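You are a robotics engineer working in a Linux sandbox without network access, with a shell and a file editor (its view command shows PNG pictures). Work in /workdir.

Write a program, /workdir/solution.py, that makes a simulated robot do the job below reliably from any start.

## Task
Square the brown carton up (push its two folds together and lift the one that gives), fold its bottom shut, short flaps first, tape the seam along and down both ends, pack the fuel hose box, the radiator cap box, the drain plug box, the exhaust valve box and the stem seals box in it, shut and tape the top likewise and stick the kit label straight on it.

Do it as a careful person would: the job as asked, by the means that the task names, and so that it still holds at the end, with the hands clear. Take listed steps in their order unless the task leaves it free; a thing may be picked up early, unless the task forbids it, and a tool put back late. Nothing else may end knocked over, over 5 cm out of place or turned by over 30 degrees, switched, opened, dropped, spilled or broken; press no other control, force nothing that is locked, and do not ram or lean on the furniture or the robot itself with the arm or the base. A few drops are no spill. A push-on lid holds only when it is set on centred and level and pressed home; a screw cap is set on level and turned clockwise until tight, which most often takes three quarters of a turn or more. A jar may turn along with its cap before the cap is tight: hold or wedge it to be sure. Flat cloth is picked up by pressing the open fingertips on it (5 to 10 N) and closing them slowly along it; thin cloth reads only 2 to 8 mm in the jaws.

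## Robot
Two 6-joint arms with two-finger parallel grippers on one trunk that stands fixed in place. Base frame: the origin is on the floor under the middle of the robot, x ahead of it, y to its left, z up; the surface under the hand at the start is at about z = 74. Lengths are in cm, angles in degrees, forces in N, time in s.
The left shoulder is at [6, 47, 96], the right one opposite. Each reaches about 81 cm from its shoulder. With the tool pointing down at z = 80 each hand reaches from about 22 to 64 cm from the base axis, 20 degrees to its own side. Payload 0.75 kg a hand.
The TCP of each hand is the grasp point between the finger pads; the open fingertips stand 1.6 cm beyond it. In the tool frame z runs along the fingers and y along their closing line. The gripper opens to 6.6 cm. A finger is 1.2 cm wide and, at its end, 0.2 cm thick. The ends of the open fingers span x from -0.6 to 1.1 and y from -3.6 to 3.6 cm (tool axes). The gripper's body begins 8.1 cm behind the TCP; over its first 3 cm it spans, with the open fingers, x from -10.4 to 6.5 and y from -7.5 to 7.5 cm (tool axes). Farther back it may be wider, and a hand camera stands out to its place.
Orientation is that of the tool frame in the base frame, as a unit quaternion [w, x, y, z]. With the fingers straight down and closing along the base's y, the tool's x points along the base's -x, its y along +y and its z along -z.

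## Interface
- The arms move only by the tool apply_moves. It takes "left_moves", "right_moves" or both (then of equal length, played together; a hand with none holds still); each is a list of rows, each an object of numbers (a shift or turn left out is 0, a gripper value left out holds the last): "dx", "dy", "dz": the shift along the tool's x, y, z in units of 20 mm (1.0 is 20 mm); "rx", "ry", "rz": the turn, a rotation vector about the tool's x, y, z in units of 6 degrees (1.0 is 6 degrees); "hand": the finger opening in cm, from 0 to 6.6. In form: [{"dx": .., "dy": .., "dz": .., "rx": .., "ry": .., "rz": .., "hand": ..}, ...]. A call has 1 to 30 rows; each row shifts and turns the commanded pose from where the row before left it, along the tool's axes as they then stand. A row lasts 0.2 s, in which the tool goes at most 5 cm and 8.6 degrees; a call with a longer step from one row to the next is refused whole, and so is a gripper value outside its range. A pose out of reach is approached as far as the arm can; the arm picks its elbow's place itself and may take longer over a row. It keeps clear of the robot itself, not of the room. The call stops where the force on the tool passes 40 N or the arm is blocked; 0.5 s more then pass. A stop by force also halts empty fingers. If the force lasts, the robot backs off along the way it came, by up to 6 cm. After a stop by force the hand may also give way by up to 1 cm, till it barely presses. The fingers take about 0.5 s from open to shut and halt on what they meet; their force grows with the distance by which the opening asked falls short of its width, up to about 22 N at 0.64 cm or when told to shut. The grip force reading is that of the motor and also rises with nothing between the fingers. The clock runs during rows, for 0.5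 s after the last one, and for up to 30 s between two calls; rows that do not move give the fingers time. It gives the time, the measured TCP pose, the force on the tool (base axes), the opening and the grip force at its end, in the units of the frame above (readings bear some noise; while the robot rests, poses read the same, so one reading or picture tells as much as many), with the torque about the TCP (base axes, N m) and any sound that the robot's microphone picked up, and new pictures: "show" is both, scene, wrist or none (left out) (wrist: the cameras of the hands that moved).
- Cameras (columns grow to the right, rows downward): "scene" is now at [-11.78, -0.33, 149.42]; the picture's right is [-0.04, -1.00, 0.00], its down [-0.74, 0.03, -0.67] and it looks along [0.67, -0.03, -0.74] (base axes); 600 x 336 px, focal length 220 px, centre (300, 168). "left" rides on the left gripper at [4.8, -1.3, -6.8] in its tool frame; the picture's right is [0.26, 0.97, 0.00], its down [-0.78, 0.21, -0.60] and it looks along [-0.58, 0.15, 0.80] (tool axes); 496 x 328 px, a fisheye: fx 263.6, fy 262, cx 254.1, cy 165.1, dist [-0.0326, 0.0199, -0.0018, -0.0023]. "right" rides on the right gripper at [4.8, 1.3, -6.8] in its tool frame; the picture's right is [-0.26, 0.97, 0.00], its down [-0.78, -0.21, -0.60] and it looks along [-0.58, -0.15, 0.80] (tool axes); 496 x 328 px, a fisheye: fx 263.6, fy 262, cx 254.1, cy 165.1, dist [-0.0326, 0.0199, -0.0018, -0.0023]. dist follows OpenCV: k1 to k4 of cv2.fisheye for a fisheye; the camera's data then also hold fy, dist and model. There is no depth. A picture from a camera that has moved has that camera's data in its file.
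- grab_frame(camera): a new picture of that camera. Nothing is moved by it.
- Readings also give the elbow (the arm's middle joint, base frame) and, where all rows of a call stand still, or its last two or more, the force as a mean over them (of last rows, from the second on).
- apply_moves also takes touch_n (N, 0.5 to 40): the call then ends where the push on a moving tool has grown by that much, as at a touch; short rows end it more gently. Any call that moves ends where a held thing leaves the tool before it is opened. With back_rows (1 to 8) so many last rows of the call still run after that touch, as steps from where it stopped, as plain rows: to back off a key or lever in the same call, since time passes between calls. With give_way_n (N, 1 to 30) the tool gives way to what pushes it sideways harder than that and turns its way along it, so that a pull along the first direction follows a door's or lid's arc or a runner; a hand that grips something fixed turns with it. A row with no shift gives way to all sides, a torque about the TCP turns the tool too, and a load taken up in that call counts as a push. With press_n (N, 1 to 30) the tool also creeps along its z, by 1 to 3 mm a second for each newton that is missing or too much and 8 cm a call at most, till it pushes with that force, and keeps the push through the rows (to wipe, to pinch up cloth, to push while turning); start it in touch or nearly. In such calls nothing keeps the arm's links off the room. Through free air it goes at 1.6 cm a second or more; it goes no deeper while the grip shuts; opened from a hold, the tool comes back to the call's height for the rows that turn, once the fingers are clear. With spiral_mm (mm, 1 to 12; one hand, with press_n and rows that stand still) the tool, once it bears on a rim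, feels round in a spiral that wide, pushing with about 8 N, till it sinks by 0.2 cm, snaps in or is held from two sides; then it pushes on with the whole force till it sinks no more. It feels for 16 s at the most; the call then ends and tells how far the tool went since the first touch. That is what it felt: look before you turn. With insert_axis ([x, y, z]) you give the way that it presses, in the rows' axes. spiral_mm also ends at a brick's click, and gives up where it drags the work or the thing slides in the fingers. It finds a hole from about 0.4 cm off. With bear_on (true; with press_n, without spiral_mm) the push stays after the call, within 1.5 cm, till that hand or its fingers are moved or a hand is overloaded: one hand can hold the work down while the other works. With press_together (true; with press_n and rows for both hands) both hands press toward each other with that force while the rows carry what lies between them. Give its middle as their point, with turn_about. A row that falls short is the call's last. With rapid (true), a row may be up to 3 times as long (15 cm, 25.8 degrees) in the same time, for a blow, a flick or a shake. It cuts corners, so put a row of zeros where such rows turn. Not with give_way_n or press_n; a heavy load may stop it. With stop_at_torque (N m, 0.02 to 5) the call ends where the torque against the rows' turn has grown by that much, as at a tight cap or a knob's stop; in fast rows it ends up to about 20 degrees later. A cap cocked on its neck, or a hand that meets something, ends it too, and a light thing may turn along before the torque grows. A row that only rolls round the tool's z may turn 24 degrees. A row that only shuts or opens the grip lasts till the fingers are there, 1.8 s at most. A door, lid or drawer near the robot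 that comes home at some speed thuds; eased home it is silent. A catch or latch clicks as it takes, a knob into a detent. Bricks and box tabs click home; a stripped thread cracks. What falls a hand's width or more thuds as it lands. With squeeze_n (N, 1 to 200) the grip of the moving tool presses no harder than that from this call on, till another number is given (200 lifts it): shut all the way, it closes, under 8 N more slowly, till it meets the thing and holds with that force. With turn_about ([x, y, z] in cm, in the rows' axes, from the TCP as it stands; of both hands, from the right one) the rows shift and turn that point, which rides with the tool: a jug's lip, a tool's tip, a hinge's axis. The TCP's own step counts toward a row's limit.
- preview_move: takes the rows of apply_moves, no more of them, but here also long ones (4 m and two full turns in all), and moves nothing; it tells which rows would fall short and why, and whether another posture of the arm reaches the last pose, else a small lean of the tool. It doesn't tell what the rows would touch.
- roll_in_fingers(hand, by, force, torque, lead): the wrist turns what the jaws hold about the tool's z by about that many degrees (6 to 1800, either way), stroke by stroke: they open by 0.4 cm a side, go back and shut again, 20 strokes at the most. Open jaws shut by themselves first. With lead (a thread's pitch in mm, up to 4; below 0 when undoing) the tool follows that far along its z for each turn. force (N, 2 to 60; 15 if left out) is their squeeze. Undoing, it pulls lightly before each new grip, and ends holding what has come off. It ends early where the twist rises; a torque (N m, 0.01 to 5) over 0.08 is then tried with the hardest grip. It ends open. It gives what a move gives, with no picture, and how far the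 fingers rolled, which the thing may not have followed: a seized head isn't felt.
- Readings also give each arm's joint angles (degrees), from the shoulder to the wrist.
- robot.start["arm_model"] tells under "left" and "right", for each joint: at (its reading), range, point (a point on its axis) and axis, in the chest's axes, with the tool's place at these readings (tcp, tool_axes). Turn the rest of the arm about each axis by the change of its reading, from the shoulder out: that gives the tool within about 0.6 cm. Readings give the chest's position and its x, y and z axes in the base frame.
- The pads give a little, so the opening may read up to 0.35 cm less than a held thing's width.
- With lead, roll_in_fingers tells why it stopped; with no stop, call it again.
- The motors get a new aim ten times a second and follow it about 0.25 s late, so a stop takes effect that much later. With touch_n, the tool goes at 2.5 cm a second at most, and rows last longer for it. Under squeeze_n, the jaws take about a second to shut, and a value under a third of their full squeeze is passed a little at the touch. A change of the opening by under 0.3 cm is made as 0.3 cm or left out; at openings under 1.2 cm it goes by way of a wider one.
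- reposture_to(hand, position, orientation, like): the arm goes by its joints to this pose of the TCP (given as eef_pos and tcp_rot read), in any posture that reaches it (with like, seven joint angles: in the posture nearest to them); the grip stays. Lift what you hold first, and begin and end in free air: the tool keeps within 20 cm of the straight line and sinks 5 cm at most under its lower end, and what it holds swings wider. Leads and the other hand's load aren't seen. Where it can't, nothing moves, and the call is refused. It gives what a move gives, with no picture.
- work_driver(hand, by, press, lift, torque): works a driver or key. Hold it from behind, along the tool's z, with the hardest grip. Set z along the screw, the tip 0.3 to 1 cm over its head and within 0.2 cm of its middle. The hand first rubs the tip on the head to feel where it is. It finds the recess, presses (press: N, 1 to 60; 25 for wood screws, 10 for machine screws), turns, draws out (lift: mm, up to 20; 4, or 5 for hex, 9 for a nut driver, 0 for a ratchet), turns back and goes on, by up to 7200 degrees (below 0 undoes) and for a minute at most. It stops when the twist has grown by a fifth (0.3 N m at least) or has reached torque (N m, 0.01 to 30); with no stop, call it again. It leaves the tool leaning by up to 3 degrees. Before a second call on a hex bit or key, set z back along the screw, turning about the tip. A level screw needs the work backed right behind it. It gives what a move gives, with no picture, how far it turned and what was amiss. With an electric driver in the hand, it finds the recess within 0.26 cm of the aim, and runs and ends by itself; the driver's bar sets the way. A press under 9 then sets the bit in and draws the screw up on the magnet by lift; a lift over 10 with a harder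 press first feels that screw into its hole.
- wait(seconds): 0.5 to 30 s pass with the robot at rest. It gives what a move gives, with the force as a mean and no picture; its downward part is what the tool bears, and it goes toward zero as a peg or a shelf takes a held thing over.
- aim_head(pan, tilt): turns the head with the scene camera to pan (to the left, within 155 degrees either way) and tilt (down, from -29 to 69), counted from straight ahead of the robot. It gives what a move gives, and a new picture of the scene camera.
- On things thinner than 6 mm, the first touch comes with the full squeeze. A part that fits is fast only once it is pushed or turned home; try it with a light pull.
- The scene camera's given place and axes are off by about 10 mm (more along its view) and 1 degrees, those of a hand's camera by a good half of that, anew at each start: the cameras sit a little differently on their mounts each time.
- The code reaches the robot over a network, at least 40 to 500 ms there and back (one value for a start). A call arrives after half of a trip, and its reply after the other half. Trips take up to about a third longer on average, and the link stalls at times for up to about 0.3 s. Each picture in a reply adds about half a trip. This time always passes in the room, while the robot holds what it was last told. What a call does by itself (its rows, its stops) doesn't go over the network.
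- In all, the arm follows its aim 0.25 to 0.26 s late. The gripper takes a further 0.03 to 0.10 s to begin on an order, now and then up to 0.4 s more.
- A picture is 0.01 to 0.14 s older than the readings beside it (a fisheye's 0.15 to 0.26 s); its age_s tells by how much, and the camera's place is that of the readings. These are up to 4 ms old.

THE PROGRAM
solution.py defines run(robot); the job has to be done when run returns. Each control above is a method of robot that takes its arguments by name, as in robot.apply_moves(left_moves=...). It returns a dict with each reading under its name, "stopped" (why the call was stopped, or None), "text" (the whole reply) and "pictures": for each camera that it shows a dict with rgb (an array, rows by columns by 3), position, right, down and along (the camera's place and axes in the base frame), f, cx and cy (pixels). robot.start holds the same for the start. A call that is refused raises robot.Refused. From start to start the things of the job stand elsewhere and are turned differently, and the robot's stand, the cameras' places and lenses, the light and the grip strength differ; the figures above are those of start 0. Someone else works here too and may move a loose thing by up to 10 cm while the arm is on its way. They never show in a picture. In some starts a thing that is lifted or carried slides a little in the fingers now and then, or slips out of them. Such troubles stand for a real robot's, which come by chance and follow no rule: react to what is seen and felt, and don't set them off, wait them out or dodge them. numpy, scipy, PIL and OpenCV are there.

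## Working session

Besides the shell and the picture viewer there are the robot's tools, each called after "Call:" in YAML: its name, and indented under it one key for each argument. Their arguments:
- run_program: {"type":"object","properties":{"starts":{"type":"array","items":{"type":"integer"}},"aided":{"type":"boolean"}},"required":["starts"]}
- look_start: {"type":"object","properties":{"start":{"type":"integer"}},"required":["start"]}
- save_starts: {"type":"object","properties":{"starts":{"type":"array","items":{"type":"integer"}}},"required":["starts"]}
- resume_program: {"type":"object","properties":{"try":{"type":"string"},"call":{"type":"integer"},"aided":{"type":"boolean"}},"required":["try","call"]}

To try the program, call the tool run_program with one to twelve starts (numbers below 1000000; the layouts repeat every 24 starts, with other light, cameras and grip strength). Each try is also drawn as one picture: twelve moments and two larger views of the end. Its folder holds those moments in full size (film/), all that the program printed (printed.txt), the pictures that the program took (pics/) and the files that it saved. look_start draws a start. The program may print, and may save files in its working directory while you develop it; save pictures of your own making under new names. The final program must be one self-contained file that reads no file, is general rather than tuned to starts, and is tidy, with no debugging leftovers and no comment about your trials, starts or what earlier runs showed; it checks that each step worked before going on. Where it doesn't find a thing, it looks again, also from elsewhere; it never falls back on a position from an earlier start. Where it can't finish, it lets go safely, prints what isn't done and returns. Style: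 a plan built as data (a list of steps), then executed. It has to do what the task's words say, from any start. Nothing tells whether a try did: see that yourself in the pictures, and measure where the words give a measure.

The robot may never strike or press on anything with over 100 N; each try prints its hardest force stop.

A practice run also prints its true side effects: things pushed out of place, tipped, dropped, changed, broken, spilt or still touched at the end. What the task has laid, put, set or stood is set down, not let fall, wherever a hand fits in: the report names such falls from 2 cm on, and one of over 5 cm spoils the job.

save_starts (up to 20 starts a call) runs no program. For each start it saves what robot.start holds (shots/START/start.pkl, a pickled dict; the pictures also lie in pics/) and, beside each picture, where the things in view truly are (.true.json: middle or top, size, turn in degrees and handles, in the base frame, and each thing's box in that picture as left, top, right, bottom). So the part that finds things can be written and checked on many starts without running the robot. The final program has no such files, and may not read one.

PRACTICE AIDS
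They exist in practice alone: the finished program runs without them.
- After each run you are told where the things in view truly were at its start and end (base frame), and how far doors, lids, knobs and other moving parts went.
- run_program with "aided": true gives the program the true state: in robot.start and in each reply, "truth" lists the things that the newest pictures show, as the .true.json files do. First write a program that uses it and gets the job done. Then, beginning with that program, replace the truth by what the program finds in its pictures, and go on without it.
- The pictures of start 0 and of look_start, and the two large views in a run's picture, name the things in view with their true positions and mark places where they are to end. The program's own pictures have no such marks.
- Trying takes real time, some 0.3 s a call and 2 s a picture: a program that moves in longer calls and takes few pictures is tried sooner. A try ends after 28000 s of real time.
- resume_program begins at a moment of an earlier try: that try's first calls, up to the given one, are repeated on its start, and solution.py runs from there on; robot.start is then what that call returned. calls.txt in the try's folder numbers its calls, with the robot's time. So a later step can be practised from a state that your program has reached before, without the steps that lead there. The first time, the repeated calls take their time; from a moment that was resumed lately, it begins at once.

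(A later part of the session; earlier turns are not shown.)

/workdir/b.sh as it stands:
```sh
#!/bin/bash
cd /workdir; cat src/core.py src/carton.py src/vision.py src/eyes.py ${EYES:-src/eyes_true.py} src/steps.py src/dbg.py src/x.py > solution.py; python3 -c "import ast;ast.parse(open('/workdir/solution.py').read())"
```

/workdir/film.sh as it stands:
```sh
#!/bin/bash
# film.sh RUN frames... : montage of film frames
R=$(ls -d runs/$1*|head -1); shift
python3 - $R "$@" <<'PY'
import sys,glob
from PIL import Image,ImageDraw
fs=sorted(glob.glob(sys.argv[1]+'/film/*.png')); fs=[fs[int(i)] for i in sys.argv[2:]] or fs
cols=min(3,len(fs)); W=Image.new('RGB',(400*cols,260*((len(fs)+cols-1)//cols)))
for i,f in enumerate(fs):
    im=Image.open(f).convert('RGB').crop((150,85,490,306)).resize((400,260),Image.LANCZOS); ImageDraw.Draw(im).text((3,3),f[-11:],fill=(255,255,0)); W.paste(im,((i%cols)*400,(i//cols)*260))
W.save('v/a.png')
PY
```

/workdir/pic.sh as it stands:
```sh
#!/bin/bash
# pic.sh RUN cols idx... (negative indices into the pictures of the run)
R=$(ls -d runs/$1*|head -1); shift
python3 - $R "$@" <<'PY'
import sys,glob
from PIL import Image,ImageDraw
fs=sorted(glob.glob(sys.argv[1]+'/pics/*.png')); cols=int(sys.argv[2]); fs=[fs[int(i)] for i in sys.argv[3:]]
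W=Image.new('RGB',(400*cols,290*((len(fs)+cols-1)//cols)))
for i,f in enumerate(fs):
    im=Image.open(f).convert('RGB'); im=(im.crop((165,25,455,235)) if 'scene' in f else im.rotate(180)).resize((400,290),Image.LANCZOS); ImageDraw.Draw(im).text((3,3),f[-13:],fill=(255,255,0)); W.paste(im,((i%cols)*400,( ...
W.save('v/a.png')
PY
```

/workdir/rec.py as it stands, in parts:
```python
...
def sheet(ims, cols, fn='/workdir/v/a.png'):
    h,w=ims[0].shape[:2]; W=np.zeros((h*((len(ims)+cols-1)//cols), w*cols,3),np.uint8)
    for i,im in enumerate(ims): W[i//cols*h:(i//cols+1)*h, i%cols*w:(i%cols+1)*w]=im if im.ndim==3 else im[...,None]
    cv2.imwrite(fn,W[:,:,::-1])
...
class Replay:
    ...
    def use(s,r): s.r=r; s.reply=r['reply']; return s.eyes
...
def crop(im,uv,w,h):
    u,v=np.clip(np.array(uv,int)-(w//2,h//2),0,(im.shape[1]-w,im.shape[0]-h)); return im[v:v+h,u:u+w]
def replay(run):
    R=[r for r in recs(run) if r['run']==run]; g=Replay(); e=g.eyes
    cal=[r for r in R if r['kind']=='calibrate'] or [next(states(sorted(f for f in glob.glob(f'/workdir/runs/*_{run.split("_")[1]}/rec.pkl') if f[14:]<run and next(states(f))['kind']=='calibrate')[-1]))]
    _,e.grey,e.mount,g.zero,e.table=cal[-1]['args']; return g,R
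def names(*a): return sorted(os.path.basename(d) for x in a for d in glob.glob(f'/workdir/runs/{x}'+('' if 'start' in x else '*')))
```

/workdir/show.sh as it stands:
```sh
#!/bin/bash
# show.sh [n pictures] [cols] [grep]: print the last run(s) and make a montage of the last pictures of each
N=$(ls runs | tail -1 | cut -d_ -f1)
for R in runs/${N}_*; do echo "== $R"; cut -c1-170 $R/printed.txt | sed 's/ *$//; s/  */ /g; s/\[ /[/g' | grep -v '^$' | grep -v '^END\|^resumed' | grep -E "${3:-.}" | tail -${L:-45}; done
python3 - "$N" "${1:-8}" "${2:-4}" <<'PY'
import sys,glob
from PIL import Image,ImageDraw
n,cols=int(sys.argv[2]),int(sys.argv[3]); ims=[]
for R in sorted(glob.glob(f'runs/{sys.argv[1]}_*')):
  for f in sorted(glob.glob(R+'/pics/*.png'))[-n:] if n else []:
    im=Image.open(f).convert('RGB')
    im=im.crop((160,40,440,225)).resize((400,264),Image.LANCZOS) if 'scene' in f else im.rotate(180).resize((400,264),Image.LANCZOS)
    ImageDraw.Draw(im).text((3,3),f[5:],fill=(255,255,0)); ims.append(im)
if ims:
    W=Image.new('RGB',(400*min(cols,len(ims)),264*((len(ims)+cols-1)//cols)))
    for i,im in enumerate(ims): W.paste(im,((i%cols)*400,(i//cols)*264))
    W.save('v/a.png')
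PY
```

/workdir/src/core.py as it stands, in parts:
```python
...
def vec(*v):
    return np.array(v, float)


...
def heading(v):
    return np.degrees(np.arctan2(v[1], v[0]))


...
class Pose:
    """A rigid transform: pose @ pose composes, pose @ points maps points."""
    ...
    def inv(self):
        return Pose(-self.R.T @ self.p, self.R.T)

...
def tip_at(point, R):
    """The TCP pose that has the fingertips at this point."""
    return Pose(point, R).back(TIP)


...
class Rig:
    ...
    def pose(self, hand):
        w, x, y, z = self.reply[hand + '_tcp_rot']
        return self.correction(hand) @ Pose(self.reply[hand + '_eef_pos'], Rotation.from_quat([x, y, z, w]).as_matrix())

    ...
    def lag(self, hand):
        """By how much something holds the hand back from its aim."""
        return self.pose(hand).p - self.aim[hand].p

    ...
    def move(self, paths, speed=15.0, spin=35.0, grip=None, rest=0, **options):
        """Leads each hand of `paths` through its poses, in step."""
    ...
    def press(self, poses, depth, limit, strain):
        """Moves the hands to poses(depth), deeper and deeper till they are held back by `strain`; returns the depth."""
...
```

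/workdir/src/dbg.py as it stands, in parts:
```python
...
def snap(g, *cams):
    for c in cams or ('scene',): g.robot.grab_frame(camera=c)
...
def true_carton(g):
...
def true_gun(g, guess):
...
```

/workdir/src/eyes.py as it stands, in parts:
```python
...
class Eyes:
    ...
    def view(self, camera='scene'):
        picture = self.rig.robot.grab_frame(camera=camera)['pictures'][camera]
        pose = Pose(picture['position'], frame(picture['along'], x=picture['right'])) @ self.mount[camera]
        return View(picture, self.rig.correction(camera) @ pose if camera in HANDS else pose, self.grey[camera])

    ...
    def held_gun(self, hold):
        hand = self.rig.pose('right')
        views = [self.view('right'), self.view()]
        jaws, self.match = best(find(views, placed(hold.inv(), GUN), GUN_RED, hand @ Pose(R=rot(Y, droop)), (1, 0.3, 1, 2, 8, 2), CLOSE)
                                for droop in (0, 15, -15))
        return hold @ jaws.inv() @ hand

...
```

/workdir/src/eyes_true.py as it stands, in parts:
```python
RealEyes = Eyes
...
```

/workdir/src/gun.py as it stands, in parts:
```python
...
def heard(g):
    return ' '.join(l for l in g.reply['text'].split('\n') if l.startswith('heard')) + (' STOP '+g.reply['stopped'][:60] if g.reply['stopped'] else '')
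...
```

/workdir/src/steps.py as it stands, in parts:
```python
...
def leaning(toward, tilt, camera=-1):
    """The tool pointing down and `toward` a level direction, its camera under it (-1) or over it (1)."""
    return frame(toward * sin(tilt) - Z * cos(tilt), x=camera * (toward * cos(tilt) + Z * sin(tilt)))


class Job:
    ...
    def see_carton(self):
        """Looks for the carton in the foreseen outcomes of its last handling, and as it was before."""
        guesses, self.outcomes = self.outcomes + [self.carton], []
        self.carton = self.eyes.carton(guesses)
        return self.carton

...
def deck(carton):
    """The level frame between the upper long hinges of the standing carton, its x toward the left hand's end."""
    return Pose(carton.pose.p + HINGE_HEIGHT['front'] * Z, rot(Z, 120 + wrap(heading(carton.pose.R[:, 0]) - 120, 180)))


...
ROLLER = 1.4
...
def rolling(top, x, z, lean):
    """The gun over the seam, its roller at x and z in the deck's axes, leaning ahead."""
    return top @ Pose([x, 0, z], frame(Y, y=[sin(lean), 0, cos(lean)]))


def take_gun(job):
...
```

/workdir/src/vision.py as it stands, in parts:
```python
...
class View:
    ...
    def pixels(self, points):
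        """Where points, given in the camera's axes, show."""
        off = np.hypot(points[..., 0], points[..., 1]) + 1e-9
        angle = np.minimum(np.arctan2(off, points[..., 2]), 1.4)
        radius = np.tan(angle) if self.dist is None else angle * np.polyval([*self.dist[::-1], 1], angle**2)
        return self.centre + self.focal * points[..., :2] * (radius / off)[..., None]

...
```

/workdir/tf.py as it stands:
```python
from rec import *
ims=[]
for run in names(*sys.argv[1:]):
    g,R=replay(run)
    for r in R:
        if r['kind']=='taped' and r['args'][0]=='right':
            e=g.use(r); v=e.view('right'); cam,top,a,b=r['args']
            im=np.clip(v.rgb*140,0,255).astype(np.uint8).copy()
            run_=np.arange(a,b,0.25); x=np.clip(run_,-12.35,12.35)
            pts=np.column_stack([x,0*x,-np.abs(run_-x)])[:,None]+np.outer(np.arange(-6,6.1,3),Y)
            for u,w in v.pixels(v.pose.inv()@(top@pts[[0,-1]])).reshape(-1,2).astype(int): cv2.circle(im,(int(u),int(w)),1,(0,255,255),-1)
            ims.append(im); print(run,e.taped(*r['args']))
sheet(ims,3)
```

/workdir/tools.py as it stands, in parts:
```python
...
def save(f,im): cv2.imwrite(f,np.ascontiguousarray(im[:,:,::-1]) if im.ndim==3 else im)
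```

```bash
cd /workdir && L=60 ./show.sh 0; python3 tf.py 104
```

```text
== runs/104_start1
@523 t1034 10 lay_gun_down
 T: p [34.9 -5.7 79.2] yaw 143 tilt 0 sq 89 B[r90] T[f52 r88 b53 l88] EYE [-0.6 0.2 0.5 0.9 1. -1.7 31.7 1.8 0.4] 118.0
TROUBLE check_tape:1315 the tape does not run along the whole seam and down both ends
 T: p [34.9 -5.7 79.2] yaw 143 tilt 0 sq 89 B[r90] T[f52 r88 b53 l88] EYE [-0.6 0.2 0.5 0.9 0.8 -1.7 31.7 1.3 0.2] 122.66
@535 t1047 withdrawn
GAVE UPTraceback (most recent call last):
  File "/workdir/tf.py", line 13, in <module>
    sheet(ims,3)
    ~~~~~^^^^^^^
  File "/workdir/rec.py", line 6, in sheet
    h,w=ims[0].shape[:2]; W=np.zeros((h*((len(ims)+cols-1)//cols), w*cols,3),np.uint8)
        ~~~^^^
IndexError: list index out of range
```

View /workdir/v/a.png

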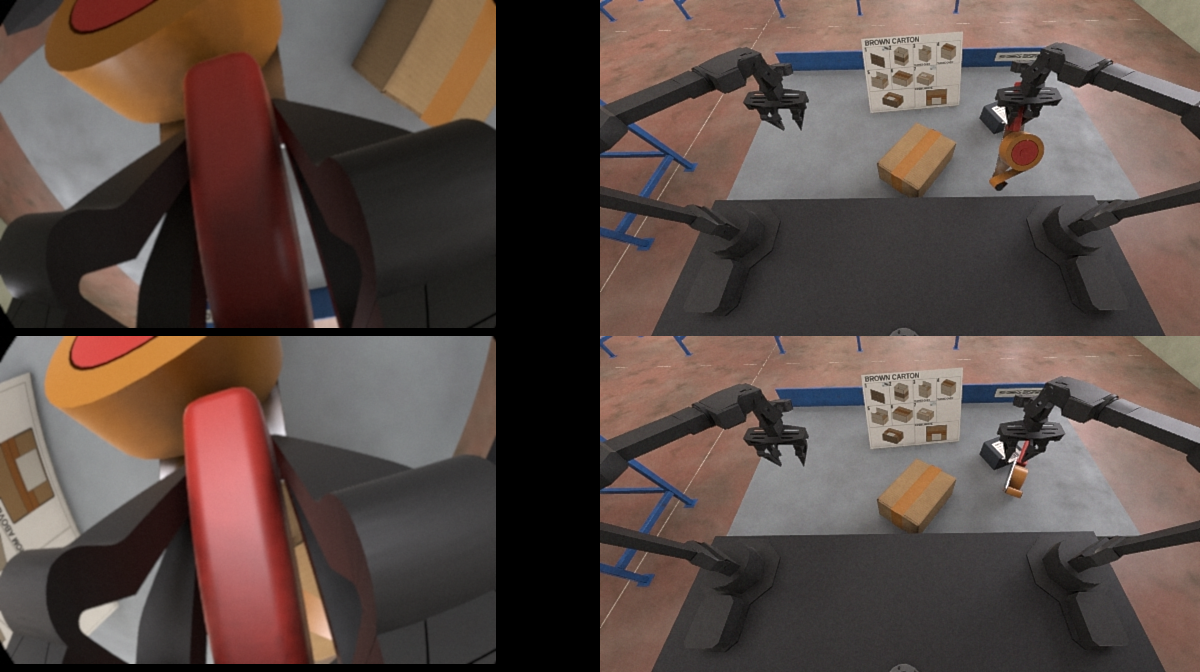

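```bash
cd /workdir && head -1 runs/104_start1/printed.txt; ls runs/104_start1/pics/*.png | xargs -n1 basename | tr '\n' ' '; ./pic.sh 104 3 0 1 2 3 4 5
```

```text
resumed 0.350999999999997 (516, 29) ../102_start1/state3.pkl
584_scene.png 586_scene.png 587_left.png 588_right.png 595_scene.png 596_left.png 597_right.png 
```

View /workdir/v/a.png

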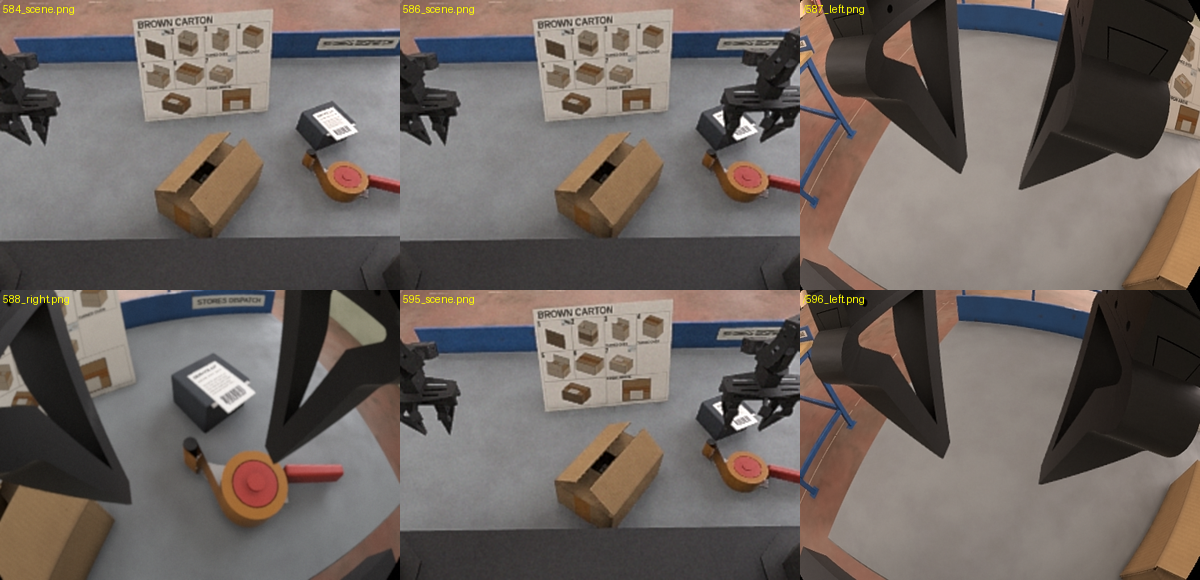

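```bash
cd /workdir && for f in runs/07[4-9]*/printed.txt runs/0[89]*/printed.txt runs/10[0-2]*/printed.txt; do s=$(grep -E "heard: .*(rip|snap)" $f | sed -E 's/.*heard: //; s/heard: //g; s/rip/r/g; s/snap/S/g; s/[, ]//g' | tr '\n' ' '); [ -n "$s" ] && echo "${f:5:11} $s" | cut -c1-150; done; ls old | head -30
```

```text
081_start6/ r rr rrr r S 
084_start0/ r rr rrr Sr S 
085_start1/ r r S 
085_start2/ r rr rrr r S 
085_start3/ r rr rrr r S 
090_start1/ r r r r r r r r 
091_start1/ r rr rrrr S 
091_start2/ r r rr rrrr r r S 
091_start5/ r r rr r rrr S 
092_start1/ r rr rr rrrS rrrS r S S r S S r S S 
093_start1/ S 
094_start1/ r r r rr rrrr r r S r r r rr rrrr r r S 
094_start2/ r r r r rr rrr r r S 
094_start4/ r r r r r rr rrr r r S r r r rr r rrr r S 
095_start1/ r r r rr rrrr r r S 
102_start1/ r Sr Srr r r rr rrr r r S 
dbg_v1.py
src1
steps_v1.py
x_sysid.py
```

```bash
cd /workdir && awk '/^def extra/{n++} n==2' runs/092_start1/solution.py | head -50; cut -c1-130 runs/092_start1/printed.txt | sed 's/  */ /g' | head -70
```

```text
def extra(job):
    rig, top = job.rig, deck(job.carton)
    def roll(*stages, speed=6, say=0):
        rig.move({'right': [rolling(top, *stage) @ job.hold for stage in stages]}, speed=speed, spin=25); h=rig.heard
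        if say:
            snap(rig); c=true_carton(rig); Q=deck(c).inv()@true_gun(rig, rig.pose('right') @ job.hold.inv())
            print('R',stages[-1],Q.p,'lean %.0f side %.0f yaw %.0f'%(heading((Q.R[2,1], Q.R[0,1])),np.degrees(Q.R[2,2]),np.degrees(Q.R[0,2])),rig.lag('right'),h,end=' ')
        return h
    def sight(): job.hold = job.eyes.held_gun(job.hold)
    sight()
    roll((-17, 2, -15), (-16.5, -4.5, -20), speed=8)
    sight()
    for L,x in ((-12,-12.3),(-20,-12.3),(-28,-12.3),(-28,-11),(-36,-12.3),(-36,-13)):
      try:
        roll((-16,-7,L),(x,-7,L)); roll((x,-1,L),speed=3.5,say=1); print('|',roll((-17,0,L),(-18,8,-10),(-17,0,-20)))
      except Trouble as e: print('R',L,e)
    roll((-16,-4,-28),(-12,-4,-28),(-12, -1, -28), (-12, 1, -20), (-12.5, 3, -20), (-11.3, 2.8, -3),(-11.3, 0.6, -3),speed=3.5)
    roll((-3, 0.6, 0),speed=2.5,say=1); print()
    aside = tip_at([0, -6, 0], leaning(Y, 45))
    rig.move({'left': [top @ astride_seam(0, 4), top @ astride_seam(-9, 4), top @ (aside + vec(3, -5, 4))]}, grip={'left': 3})
    rig.move({'left': [top @ aside + 3 * Z, top @ aside + -1.8 * Z]}, speed=6)
    print('R',roll((11.5, 0.7, 3), (13, 1.5, 3), (22, 5, 10), (17, 2, 58))); sight()
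    for L,x in ((50,12),(58,12),(58,11),(64,12),(70,12),(70,11),(76,12)):
      try:
        roll((16,-1,L),(x,-1,L)); roll((x,-7,L),speed=3.5,say=1); print('|',roll((16, -6, 40), (22, 2, 20),(17,0,50)))
      except Trouble as e: print('R',L,e)
resumed 0.11999999999999478 (195, 11) ../091_start1/state3.pkl
 gun at [-17.7 -4.8 3.6] eye [0.1 0.6 0.3] hold [ 3.3 17.8 -0.4] -37 0.56
 gun at [-16.1 -0.1 -5.5] eye [0.1 0.6 0.5] hold [ 3.2 18.2 -0.3] -39 0.63
 extra:1654 r e [ 0.5 -0.9 0.1] F [12 2 -2] w2.2 
R (-12.3, -1, -12) [-13.7 -0.8 -0.9] lean -8 side -3 yaw 1 [ 0.3 -0.5 0.5] | 
 extra:1654 r e [ 0.5 -0.8 0.1] F [12 1 -2] w2.2 
R (-12.3, -1, -20) [-13.7 -1. -1.6] lean -15 side -2 yaw 2 [ 0.4 -0.5 0.2] | 
 extra:1654 r e [ 0.6 -0.8 -0.1] F [14 2 -2] w2.2 
R (-12.3, -1, -28) [-13.6 -0.6 -1.9] lean -24 side -2 yaw 1 [ 0.5 -0.6 0.1] | 
 extra:1654 r e [ 0.7 -0.9 -0.1] F [14 0 -2] w2.3 
 extra:1654 r e [ 0.6 -0.8 -0.1] F [-6 -5 -8] w2.3 
R (-11, -1, -28) [-13.7 -0.5 -2.8] lean -19 side -2 yaw 1 [ 0.6 -0.8 -0.1] | 
 extra:1654 r e [ 0.6 -1. 0.2] F [16 0 -3] w2.2 
 extra:1654 r e [ 0.4 -0.8 -0.1] F [-9 -5 -9] w2.2 
R (-12.3, -1, -36) [-13.8 -0.6 -2.7] lean -30 side -1 yaw 3 [ 0.4 -0.8 -0.1] | 
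R (-13, -1, -36) [-13.8 -0.9 -2.5] lean -32 side -2 yaw 3 [ 0.3 -0.5 -0.3] | 
 extra:1656 r e [-0.4 -0.3 2.1] F [6 3 8] w2.2 heard: rip 
 extra:1657 r e [-0. -0.6 2.1] F [6 3 9] w2.2 heard: rip, rip 
R (-3, 0.6, 0) [-3.3 -0.6 1.5] lean 1 side -3 yaw 2 [-0. -0.6 2.1] heard: rip, rip 
 extra:1660 l e [ 0.1 -0.7 2.6] F [ 4 -4 18] w3.0 
 extra:1661 r e [ 0.1 0. -0.1] F [ 3 -11 -7] w2.2 heard: rip, rip, rip, snap 
R heard: rip, rip, rip, snap
 gun at [16.4 0.2 1.2] eye [0.7 0.7 0.1] hold [ 3.2 18.9 -0.4] -40 0.58
R (12, -7, 50) [13.7 0.4 -8.1] lean 45 side -2 yaw 3 [-0.5 0.1 0.2] | 
R (12, -7, 58) [13.7 -0.3 -9. ] lean 51 side -2 yaw -1 [-0.2 0. -0.2] | 
 extra:1664 r e [-0.7 0.2 -0.1] F [-6 12 -3] w2.3 heard: rip 
R (11, -7, 58) [13.6 -0.4 -9.5] lean 49 side -5 yaw 2 [-0.5 0.1 -0.2] extra:1664 r e [0. 0.1 0.1] F [ 0 2 -2] w2.3 heard: s
| heard: snap
R (12, -7, 64) [13.8 -0.8 -9.5] lean 57 side -3 yaw -3 [-0.4 0. -0.4] | 
 extra:1664 r e [-0.6 0. -0.4] F [-7 12 -4] w2.3 heard: rip 
R (12, -7, 70) [13.8 -0.8 -9.8] lean 62 side -3 yaw -3 [-0.5 -0.1 -0.3] extra:1664 r e [ 0.1 -0.1 -0.2] F [ 2 -6 -6] w2.3 hear
| heard: snap
 extra:1664 r e [-0.7 0.3 -0.6] F [-8 11 -5] w2.3 heard: rip 
R (11, -7, 70) [13.7 -1. -9.8] lean 62 side -4 yaw -0 [-0.6 0.1 -0.4] extra:1664 r e [-0.1 0.1 -0.2] F [ 1 -3 -4] w2.3 hear
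| heard: snap
R (12, -7, 76) [13.7 -1. -9.4] lean 69 side -3 yaw -1 [-0.2 -0. -0.2] | 
END call 262 
```

```bash
cd /workdir && ./film.sh 104 0 1 2; cp v/a.png v/b.png; ls runs/102_start1/pics/*.png | xargs -n1 basename | tail -18 | tr '\n' ' '; ./pic.sh 102 3 -12 -10 -8 -6 -4 -3; python3 -c "
from PIL import Image
a=Image.open('v/a.png');b=Image.open('v/b.png');W=Image.new('RGB',(1200,a.height+b.height));W.paste(a,(0,0));W.paste(b,(0,a.height));W.save('v/a.png')"
```

```text
518_right.png 524_scene.png 525_left.png 526_right.png 528_right.png 534_right.png 535_scene.png 537_right.png 538_scene.png 547_right.png 548_scene.png 559_right.png 560_scene.png 570_right.png 571_scene.png 588_scene.png 589_left.png 590_right.png 
```

View /workdir/v/a.png

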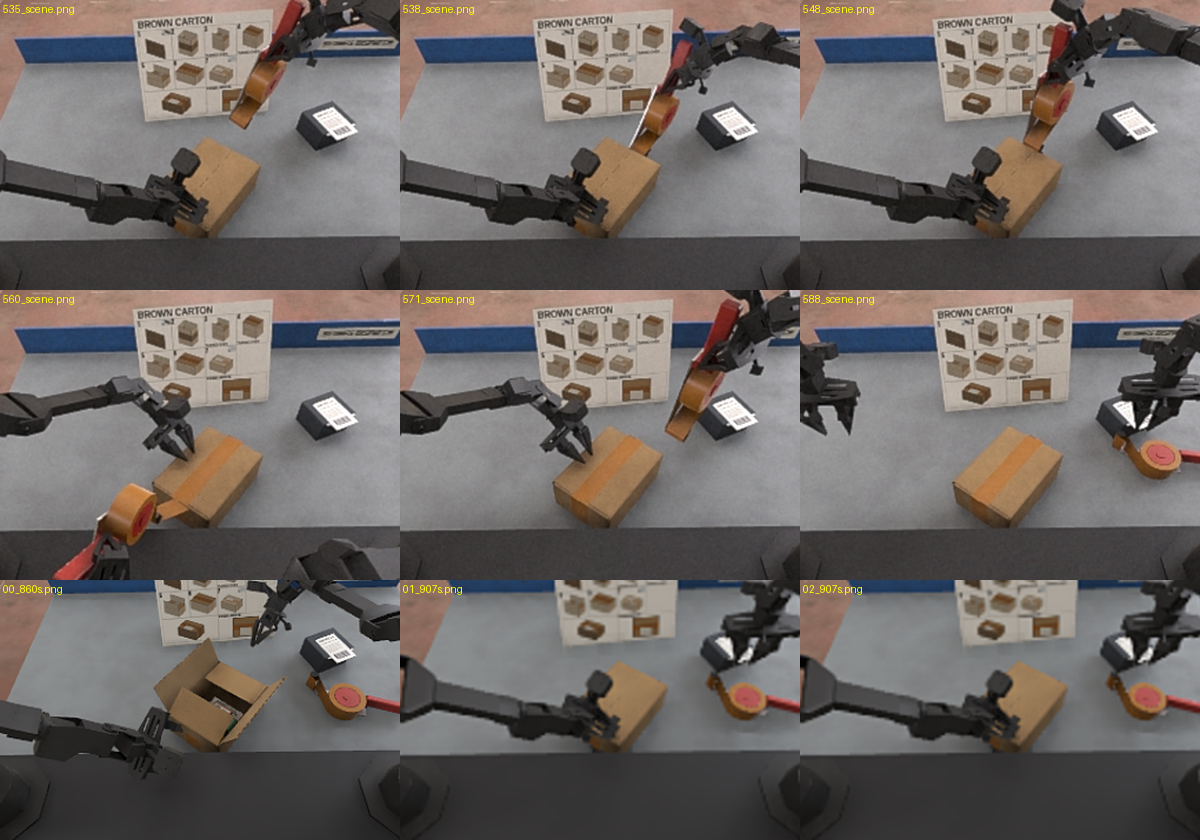

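```bash
cd /workdir && ./film.sh 104 3 4 5 6 7 8
```

```text
(no output)
```

View /workdir/v/a.png

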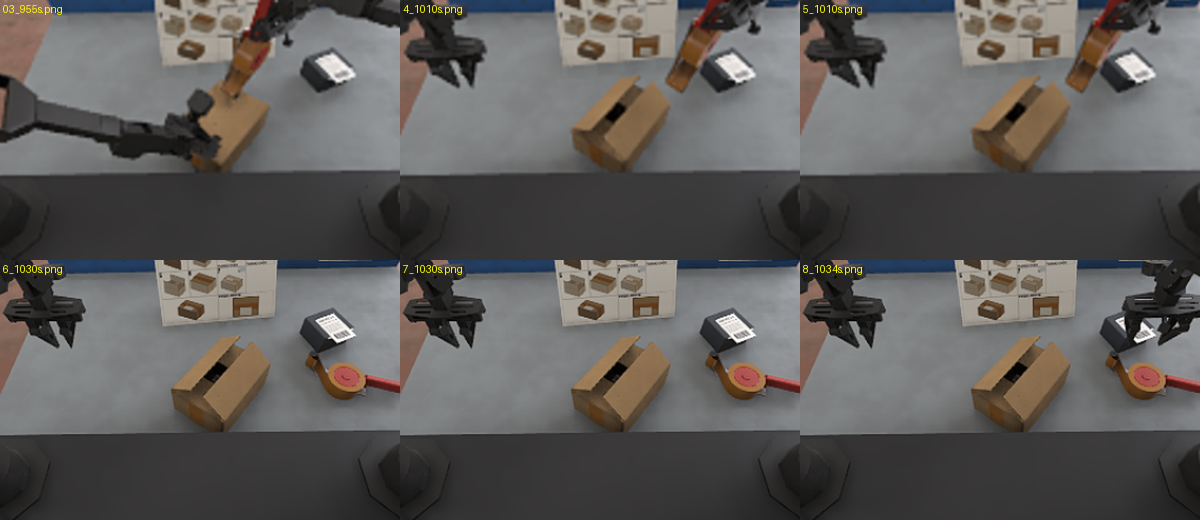

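```bash
cd /workdir && grep '^@' runs/094_start2/printed.txt | tr '\n' ';' | cut -c1-600; cat > src/x.py <<'EOF'

UNTIL = ''
def extra(job):
    job.outcomes = []
    rig, top = job.rig, deck(job.see_carton())
    aside = tip_at([4, -6.5, 0], leaning(Y, 45))
    rig.move({'left': [top @ (aside + vec(3, -5, 8)), top @ aside + 3 * Z]}, speed=10, grip={'left': 3})
    rig.press(lambda depth: {'left': top @ aside + -depth * Z}, 1, 3, 2.4)
    take_gun(job)
    def at(x, z, lean, y=5): return rolling(top @ Pose(y * Y), x, z, lean) @ job.hold
    def roll(*stages, speed=4):
        out = ''
        for s in stages:
            rig.move({'right': at(*s)}, speed=speed, spin=25); h = rig.heard.replace('heard:', '').replace('rip', 'r').replace('snap', 'S').replace(',', '').replace(' ', '')
            if h: out += f' {tuple(round(float(v), 1) for v in s)}{h}'
            if 'S' in h: break
        return out
    def start(name, x=-10, far=5, lean=0):
        o = roll((x, 5, lean), speed=8); job.hold = job.eyes.held_gun(job.hold)
        z = ROLLER - rig.press(lambda d: {'right': at(x, ROLLER - d, lean)}, 1, 3.5, 1.9)
        print('X', name, 'pre', o, '| roll', roll(*[(x + d, z, lean) for d in range(1, far + 1)]), '|', end=' '); return x + far, z
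    def done(): snap(rig); print()
    x, z = start('lift'); print(roll(*[(x, h, 0) for h in np.arange(3, 22, 1.5)]), end=''); done()
    x, z = start('back'); print(roll(*[(x, z, a) for a in range(-8, -57, -8)]), '|', roll((x, 4, -30), (x, 10, -10), (x, 16, 0)), end=''); done()
    x, z = start('fwd', 0); print(roll(*[(x, z, a) for a in range(10, 66, 9)]), '|', roll((x, 4, 30), (x, 10, 10), (x, 16, 0)), end=''); done()
    x, z = start('reverse', 3); print(roll(*[(x - d, z, 0) for d in range(1, 7)]), '|', roll((x - 6, 4, 0), (x - 6, 10, 0), (x - 6, 16, 0)), end=''); done()
    x, z = start('low away', -10, 3); print(roll(*[(x + d, 3, 0) for d in np.arange(0, 24, 1.5)]), '|', roll((x + 20, 16, 0)), end=''); done()
EOF
./b.sh
```

```text
@40 t86 0 survey;@106 t235 1 make_room;@119 t248 1 slide_flat;@139 t279 1 break_open;@152 t306 2 stand_up;@166 t331 2 true_up;@182 t352 3 turn_for_taping;@198 t381 3 fold_short_flaps;@204 t393 3 push_long_flaps;@212 t409 3 hold_seam;@219 t436 3 take_gun;@261 t514 3 tape_seam;@269 t536 3 lay_gun_down;@286 t564 withdrawn;@289 t564 3 turn_for_taping;@289 t564 3 fold_short_flaps;@295 t580 3 push_long_flaps;@303 t596 3 hold_seam;@310 t624 3 take_gun;@325 t641 withdrawn;
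```

Call:
resume_program:
  try: "094_start2"
  call: 269
  aided: true

```text
start 2: the program ran to its end; ended at 730 s after 128 calls; force stops 0; side effects: kit carton back bottom is still touched; kit tape gun is still touched; picture: runs/105_start2/film.png
truly, at the start (base frame, cm): brown carton middle [47.2, 3.3, 74.2], turned -96.0 degrees; fuel hose box middle [49.7, 32.6, 76.0], turned -1.0 degrees; brown carton inside top [42.7, 3.8, 82.8], turned -96.0 degrees; radiator cap box middle [42.2, 21.4, 76.0], turned -96.0 degrees; drain plug box middle [32.1, 23.6, 75.3], turned -151.0 degrees; exhaust valve box middle [61.5, 33.3, 75.4], turned -142.0 degrees; stem seals box middle [51.0, 25.0, 75.1], turned 68.0 degrees; kit label middle [58.5, -45.5, 81.5], turned -90.0 degrees; brown carton back bottom flap middle [36.0, -12.6, 75.2], turned to 0.0 degrees (shut 90.0, open 0.0); brown carton back wall middle [45.3, -13.6, 75.2], turned to 178.0 degrees (shut 90.0, open 0.0); brown carton front bottom flap middle [37.8, 4.3, 74.2], turned to 0.0 degrees (shut 90.0, open 0.0); brown carton left bottom flap middle [38.6, 7.8, 74.9], turned to 0.0 degrees (shut 90.0, open 0.0); brown carton left wall middle [47.5, 6.8, 74.9], turned to 2.0 degrees (shut 90.0, open 0.0); brown carton back top flap middle [54.6, -14.6, 75.2], turned to 0.0 degrees (shut 90.0, open 0.0); brown carton left top flap middle [56.5, 5.8, 74.9], turned to 0.0 degrees (shut 90.0, open 0.0); brown carton front top flap middle [56.5, 2.2, 74.2], turned to 0.0 degrees (shut 90.0, open 0.0)
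truly, at the end (base frame, cm): brown carton middle [34.5, -14.4, 87.6], turned -24.0 degrees; fuel hose box middle [49.6, 48.2, 76.0], turned 1.0 degrees; radiator cap box middle [49.4, 60.6, 76.0], turned -90.0 degrees; drain plug box middle [35.5, 52.1, 75.3], turned -180.0 degrees; exhaust valve box middle [35.2, 62.1, 75.4], turned -180.0 degrees; stem seals box middle [59.4, 58.4, 75.1], turned 90.0 degrees; kit label middle [58.5, -45.5, 81.5], turned -90.0 degrees; brown carton back bottom flap middle [40.2, -2.7, 92.7], turned to 90.5 degrees (shut 90.0, open 0.0); red tape gun middle [28.9, -8.2, 123.4], turned 169.0 degrees; brown carton back wall middle [42.0, 1.2, 87.6], turned to 91.8 degrees (shut 90.0, open 0.0); brown carton left bottom flap middle [31.0, -3.5, 91.7], turned to 97.6 degrees (shut 90.0, open 0.0); brown carton front bottom flap middle [36.3, -10.5, 92.7], turned to 90.4 degrees (shut 90.0, open 0.0); brown carton left wall middle [27.1, -1.7, 87.6], turned to 88.2 degrees (shut 90.0, open 0.0); brown carton back top flap middle [41.9, 1.2, 78.3], turned to 1.1 degrees (shut 90.0, open 0.0); brown carton left top flap middle [27.1, -1.7, 78.7], turned to 0.0 degrees (shut 90.0, open 0.0); brown carton front top flap middle [34.5, -14.4, 78.3], turned to 0.3 degrees (shut 90.0, open 0.0)
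truly, parts that move: brown carton back bottom flap turns from 90 (shut) to 0 (open) degrees: 0 at the start, -5.1 to 90.5 on the way, 90.5 at the end; brown carton back wall turns from 90 (shut) to 0 (open) degrees: 178 at the start, 74.8 to 178 on the way, 91.8 at the end; brown carton front bottom flap turns from 90 (shut) to 0 (open) degrees: 0 at the start, -1.5 to 90.6 on the way, 90.4 at the end; brown carton left bottom flap turns from 90 (shut) to 0 (open) degrees: 0 at the start, -11.1 to 166.7 on the way, 97.6 at the end; brown carton left wall turns from 90 (shut) to 0 (open) degrees: 2 at the start, 2 to 105.2 on the way, 88.2 at the end; brown carton back top flap turns from 90 (shut) to 0 (open) degrees: 0 at the start, -2.8 to 1.8 on the way, 1.1 at the end; brown carton left top flap turns from 90 (shut) to 0 (open) degrees: 0 at the start, 0 to 0 on the way, 0 at the end; brown carton front top flap turns from 90 (shut) to 0 (open) degrees: 0 at the start, -0.7 to 4.9 on the way, 0.3 at the end
```

```bash
cd /workdir && sed -E 's/ +(start|extra):[0-9]+ [lr] e .*//' runs/105*/printed.txt | grep -v 'gun at' | tr -d '\n' | sed 's/X /\n/g; s/  */ /g; s/\.0//g' | cut -c1-500; echo; ls runs/105*/pics/*.png | xargs -n1 basename | tr '\n' ' '
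```

```text
resumed 07000000000000384 (269, 13) ../094_start2/state3.pkl T: p [38.2 -6.7 87.6] yaw 156 tilt 180 sq 88 B[f90 r96 b90 l98] T[] 
lift pre | roll |
back pre | roll | | 
fwd pre | roll | | 
reverse pre | roll | | 
low away pre | roll | | DONEEND call 397 

312_scene.png 313_left.png 314_right.png 319_right.png 327_right.png 328_scene.png 349_scene.png 351_right.png 352_scene.png 370_scene.png 372_right.png 373_scene.png 391_scene.png 393_right.png 394_scene.png 413_scene.png 415_right.png 416_scene.png 440_scene.png 
```

```bash
cd /workdir && grep -c heard runs/105*/printed.txt; cut -c1-110 runs/105*/printed.txt | sed 's/  */ /g' | head -24; ./pic.sh 105 3 5 6 9
```

```text
0
resumed 0.07000000000000384 (269, 13) ../094_start2/state3.pkl
 T: p [38.2 -6.7 87.6] yaw 156 tilt 180 sq 88 B[f90 r96 b90 l98] T[] 
 extra:1739 l e [ 0.2 -0.5 1.8] F [ 2 -2 14] w3.0 
 extra:1739 l e [ 0.2 -0.7 2.5] F [ 4 -3 19] w3.0 
 gun at [-10.1 8.1 5.5] eye [-0.6 0.4 -0.5] hold [ 3.2 18.3 -0.3] -55 0.64
 start:1751 r e [-0.1 -0.1 1.9] F [ 5 1 14] w2.2 
 start:1752 r e [-0.2 -0.1 1.9] F [5 1 7] w2.2 
 start:1752 r e [-0.4 -0.2 1.9] F [5 1 7] w2.2 
 start:1752 r e [-0.2 -0.2 1.9] F [5 1 8] w2.2 
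 start:1752 r e [-0.1 -0.3 1.9] F [5 1 8] w2.2 
 start:1752 r e [-0.1 -0.2 2. ] F [6 2 7] w2.2 
X lift pre | roll | extra:1754 r e [-0.3 -0.2 1.1] F [-1 -1 -7] w2.2 
 extra:1754 r e [-0.3 -0.2 0.9] F [-2 -1 -6] w2.2 
 extra:1754 r e [-0.4 -0.1 1.2] F [-5 -2 -8] w2.2 

 gun at [-9.6 5.4 5.3] eye [-0.5 0.8 -0.5] hold [ 3.1 18.2 -0.1] -59 0.66
 start:1751 r e [0.1 0.1 1.9] F [ 3 1 15] w2.2 
 start:1752 r e [-0.1 -0.1 2. ] F [6 1 7] w2.2 
 start:1752 r e [-0.1 -0.2 2. ] F [ 6 1 10] w2.2 
 start:1752 r e [-0.1 -0.2 2. ] F [6 1 9] w2.2 
 start:1752 r e [-0.2 -0.2 2. ] F [6 1 8] w2.2 
 start:1752 r e [-0.2 -0.2 2. ] F [5 1 8] w2.2 
X back pre | roll | extra:1755 r e [0.2 0.1 1.8] F [-3 -2 6] w2.2 
 extra:1755 r e [0.1 0.1 1.5] F [-3 -2 5] w2.2 
```

View /workdir/v/a.png

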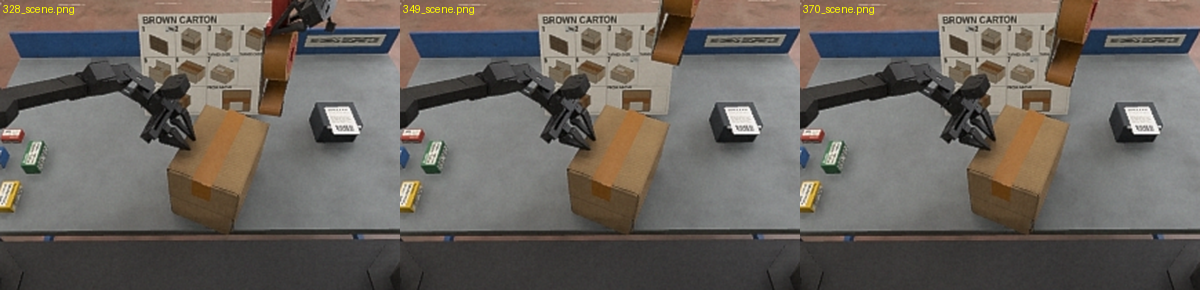

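```bash
cd /workdir && cat > src/x.py <<'EOF'

UNTIL = ''
def rep(*a): pass
def extra(job):
    job.outcomes = []
    rig, top = job.rig, deck(job.see_carton())
    aside = tip_at([2, -6.5, 0], leaning(Y, 45))
    rig.move({'left': [top @ (aside + vec(3, -5, 8)), top @ aside + 3 * Z]}, speed=10, grip={'left': 3})
    rig.press(lambda depth: {'left': top @ aside + -depth * Z}, 1, 3, 2.4)
    take_gun(job); Y0 = [0]
    def at(x, z, lean, y=0): return rolling(top @ Pose((y + Y0[0]) * Y), x, z, lean) @ job.hold
    def hd(): return rig.heard.replace('heard:', '').replace('rip', 'r').replace('snap', 'S').replace(',', '').replace(' ', '')
    def true():
        snap(rig); Q = deck(true_carton(rig)).inv() @ true_gun(rig, rig.pose('right') @ job.hold.inv())
        return '(%.1f,%.1f,%.1f,%.0f)' % (*Q.p, heading((Q.R[2, 1], Q.R[0, 1])))
    def roll(*stages, speed=4):
        out = ''
        for s in stages:
            rig.move({'right': at(*s)}, speed=speed, spin=25); h = hd()
            if h: out += f' {h}{true()}'
            if 'S' in h: break
        return out
    def start(name, x=-10, far=5, lean=0):
        o = roll((x, 5, lean), speed=8); job.hold = RealEyes.held_gun(job.eyes, job.hold)
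        o += roll(*[(x, z, lean) for z in (1.4, 1, 0.6, 0.2, -0.2, -0.6, -1)]); z = -1
        print('X', name, 'down', o, 'lag %.1f' % rig.lag('right')[2], true(), '| roll', roll(*[(x + d, z, lean) for d in range(1, far + 1)]), '|', end=' '); return x + far, z
    def done(): print()
    x, z = start('lift', -11, 10); print(roll(*[(x, h, 0) for h in np.arange(3, 18, 1.5)]), end=''); done()
    x, z = start('back'); print(roll(*[(x, z, a) for a in range(-8, -50, -8)]), '|', roll((x, 4, -30), (x, 10, -10), (x, 16, 0)), end=''); done()
    x, z = start('fwd', 0); print(roll(*[(x, z, a) for a in range(10, 66, 9)]), '|', roll((x, 4, 30), (x, 10, 10), (x, 16, 0)), end=''); done()
    x, z = start('reverse', 3); print(roll(*[(x - d, z, 0) for d in range(1, 9)]), '|', roll((x - 6, 4, 0), (x - 6, 10, 0), (x - 6, 16, 0)), end=''); done()
    x, z = start('low away', -10, 3); print(roll(*[(x + d, 3, 0) for d in np.arange(0, 24, 1.5)]), '|', roll((x + 20, 16, 0)), end=''); done()
    for y in (1, 2, 3):
        Y0[0] = y; x, z = start(f'y{y}', -4, 5); print(roll((x, 16, 0)), end=''); done()
EOF
./b.sh
```

```text
(no output)
```

Call:
resume_program:
  try: "094_start2"
  call: 269
  aided: true

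```text
start 2: the program ran to its end; ended at 804 s after 223 calls; force stops 0; side effects: kit carton back bottom is still touched; kit tape gun is still touched; picture: runs/106_start2/film.png
truly, at the start (base frame, cm): brown carton middle [47.2, 3.3, 74.2], turned -96.0 degrees; fuel hose box middle [49.7, 32.6, 76.0], turned -1.0 degrees; brown carton inside top [42.7, 3.8, 82.8], turned -96.0 degrees; radiator cap box middle [42.2, 21.4, 76.0], turned -96.0 degrees; drain plug box middle [32.1, 23.6, 75.3], turned -151.0 degrees; exhaust valve box middle [61.5, 33.3, 75.4], turned -142.0 degrees; stem seals box middle [51.0, 25.0, 75.1], turned 68.0 degrees; kit label middle [58.5, -45.5, 81.5], turned -90.0 degrees; brown carton back bottom flap middle [36.0, -12.6, 75.2], turned to 0.0 degrees (shut 90.0, open 0.0); brown carton back wall middle [45.3, -13.6, 75.2], turned to 178.0 degrees (shut 90.0, open 0.0); brown carton front bottom flap middle [37.8, 4.3, 74.2], turned to 0.0 degrees (shut 90.0, open 0.0); brown carton left bottom flap middle [38.6, 7.8, 74.9], turned to 0.0 degrees (shut 90.0, open 0.0); brown carton left wall middle [47.5, 6.8, 74.9], turned to 2.0 degrees (shut 90.0, open 0.0); brown carton back top flap middle [54.6, -14.6, 75.2], turned to 0.0 degrees (shut 90.0, open 0.0); brown carton left top flap middle [56.5, 5.8, 74.9], turned to 0.0 degrees (shut 90.0, open 0.0); brown carton front top flap middle [56.5, 2.2, 74.2], turned to 0.0 degrees (shut 90.0, open 0.0)
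truly, at the end (base frame, cm): brown carton middle [34.5, -14.6, 87.6], turned -24.0 degrees; fuel hose box middle [49.6, 48.2, 76.0], turned 1.0 degrees; brown carton inside top [38.0, -6.7, 92.1], turned -24.0 degrees; radiator cap box middle [49.4, 60.6, 76.0], turned -90.0 degrees; drain plug box middle [35.5, 52.1, 75.3], turned -180.0 degrees; exhaust valve box middle [35.2, 62.1, 75.4], turned -180.0 degrees; stem seals box middle [59.4, 58.4, 75.1], turned 90.0 degrees; kit label middle [58.5, -45.5, 81.5], turned -90.0 degrees; brown carton back bottom flap middle [40.2, -2.9, 92.7], turned to 90.4 degrees (shut 90.0, open 0.0); red tape gun middle [40.6, -11.1, 123.3], turned -115.0 degrees; brown carton back wall middle [41.9, 1.1, 87.6], turned to 91.8 degrees (shut 90.0, open 0.0); brown carton left bottom flap middle [30.9, -3.7, 91.7], turned to 97.6 degrees (shut 90.0, open 0.0); brown carton front bottom flap middle [36.2, -10.7, 92.7], turned to 90.5 degrees (shut 90.0, open 0.0); brown carton left wall middle [27.0, -1.9, 87.6], turned to 88.2 degrees (shut 90.0, open 0.0); brown carton back top flap middle [41.9, 1.1, 78.3], turned to 0.1 degrees (shut 90.0, open 0.0); brown carton left top flap middle [27.0, -1.9, 78.7], turned to 0.0 degrees (shut 90.0, open 0.0)
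truly, parts that move: brown carton back bottom flap turns from 90 (shut) to 0 (open) degrees: 0 at the start, 0 to 90.5 on the way, 90.4 at the end; brown carton back wall turns from 90 (shut) to 0 (open) degrees: 178 at the start, 91.7 to 178 on the way, 91.8 at the end; brown carton front bottom flap turns from 90 (shut) to 0 (open) degrees: 0 at the start, 0 to 90.5 on the way, 90.5 at the end; brown carton left bottom flap turns from 90 (shut) to 0 (open) degrees: 0 at the start, 0 to 97.7 on the way, 97.6 at the end; brown carton left wall turns from 90 (shut) to 0 (open) degrees: 2 at the start, 2 to 88.3 on the way, 88.2 at the end; brown carton back top flap turns from 90 (shut) to 0 (open) degrees: 0 at the start, -0.3 to 0.5 on the way, 0.1 at the end; brown carton left top flap turns from 90 (shut) to 0 (open) degrees: 0 at the start, 0 to 0 on the way, 0 at the end; brown carton front top flap turns from 90 (shut) to 0 (open) degrees: 0 at the start, 0 to 1.3 on the way, 1.1 at the end
```

```bash
cd /workdir && grep -v 'gun at' runs/106*/printed.txt | sed 's/  */ /g' | cut -c1-500
```

```text
resumed 0.07000000000000384 (269, 13) ../094_start2/state3.pkl
 T: p [38.2 -6.7 87.6] yaw 156 tilt 180 sq 88 B[f90 r96 b90 l98] T[] 
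X lift down r(-10.6,-0.4,1.4,-1) lag 1.7 (-10.7,-0.9,1.4,-1) | roll r(-9.7,-1.0,1.5,-1) r(-7.8,-0.9,1.5,-1) r(-5.8,-1.0,1.5,-1) r(-3.8,-0.7,1.4,-0) r(-1.7,-0.3,1.4,-1) | S(-0.7,-0.6,11.3,-1)
X back down r(-9.6,-0.5,1.4,-1) lag 1.8 (-9.9,-0.4,1.4,-1) | roll r(-7.8,-0.4,1.4,-1) r(-5.9,-0.7,1.4,-0) | | S(-5.0,-0.3,10.9,-11)
X fwd down r(0.5,-0.7,1.4,-1) lag 1.7 (0.5,-0.5,1.4,-2) | roll r(3.1,0.0,1.4,-0) r(5.0,0.1,1.4,-0) | r(4.3,0.4,1.3,61) | S(4.9,-1.0,10.7,11)
X reverse down r(3.3,-0.3,1.4,-1) lag 1.6 (3.8,-0.6,1.4,-4) | roll r(4.6,0.3,1.4,-2) r(6.5,0.1,1.4,-2) r(8.6,0.2,1.4,-2) | r(7.5,-0.3,1.4,-4) r(5.6,-0.1,1.4,-5) r(3.4,-0.4,1.3,-4) r(1.7,-0.4,1.3,-5) | S(2.8,0.5,10.9,-3)
X low away down r(-9.3,-0.5,1.4,-1) lag 1.7 (-9.4,-0.1,1.4,-2) | roll r(-7.6,-0.1,1.4,-1) | S(4.1,1.0,3.3,-1) | 
X y1 down r(-3.7,0.6,1.4,-1) lag 1.9 (-3.6,0.5,1.3,-1) | roll r(-1.0,1.0,1.4,0) r(1.1,1.1,1.4,0) | S(1.0,1.3,16.5,0)
X y2 down r(-3.9,1.0,1.4,-0) lag 1.9 (-3.9,1.4,1.4,-1) | roll | S(0.9,2.1,16.5,1)
X y3 down lag 1.8 (-3.8,2.5,1.4,-1) | roll | 
DONE
END call 492 
```

```bash
cd /workdir && echo > src/x.py; ./b.sh; cat t.py | head -20; cat > tg.py <<'EOF'
from rec import *
ims=[]
for run in names('085_start0','085_start3','091_start5','094_start4','102','094_start2'):
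    g,R=replay(run); k=0
    for r in R:
        if r['kind']=='held_gun':
            k+=1
            if k not in (2,3): continue
            e=g.use(r); v=e.view(); G=g.pose('right')@r['res'].inv()
            im=cv2.resize(np.clip(v.rgb*150,0,255).astype(np.uint8),None,fx=4,fy=4,interpolation=cv2.INTER_CUBIC)
            uv=(v.pixels(v.pose.inv()@(G@vec(2,5,0)))+.5)*4
            ims.append(crop(im,uv,240,320))
sheet(ims[:10],5)
EOF
python3 tg.py
```

```text
import sys,glob,pickle
ns={'__name__':'sol'}; exec(compile(open('/workdir/solution.py').read(),'solution.py','exec'),ns); globals().update({k:v for k,v in ns.items() if k[0]!='_'})
```

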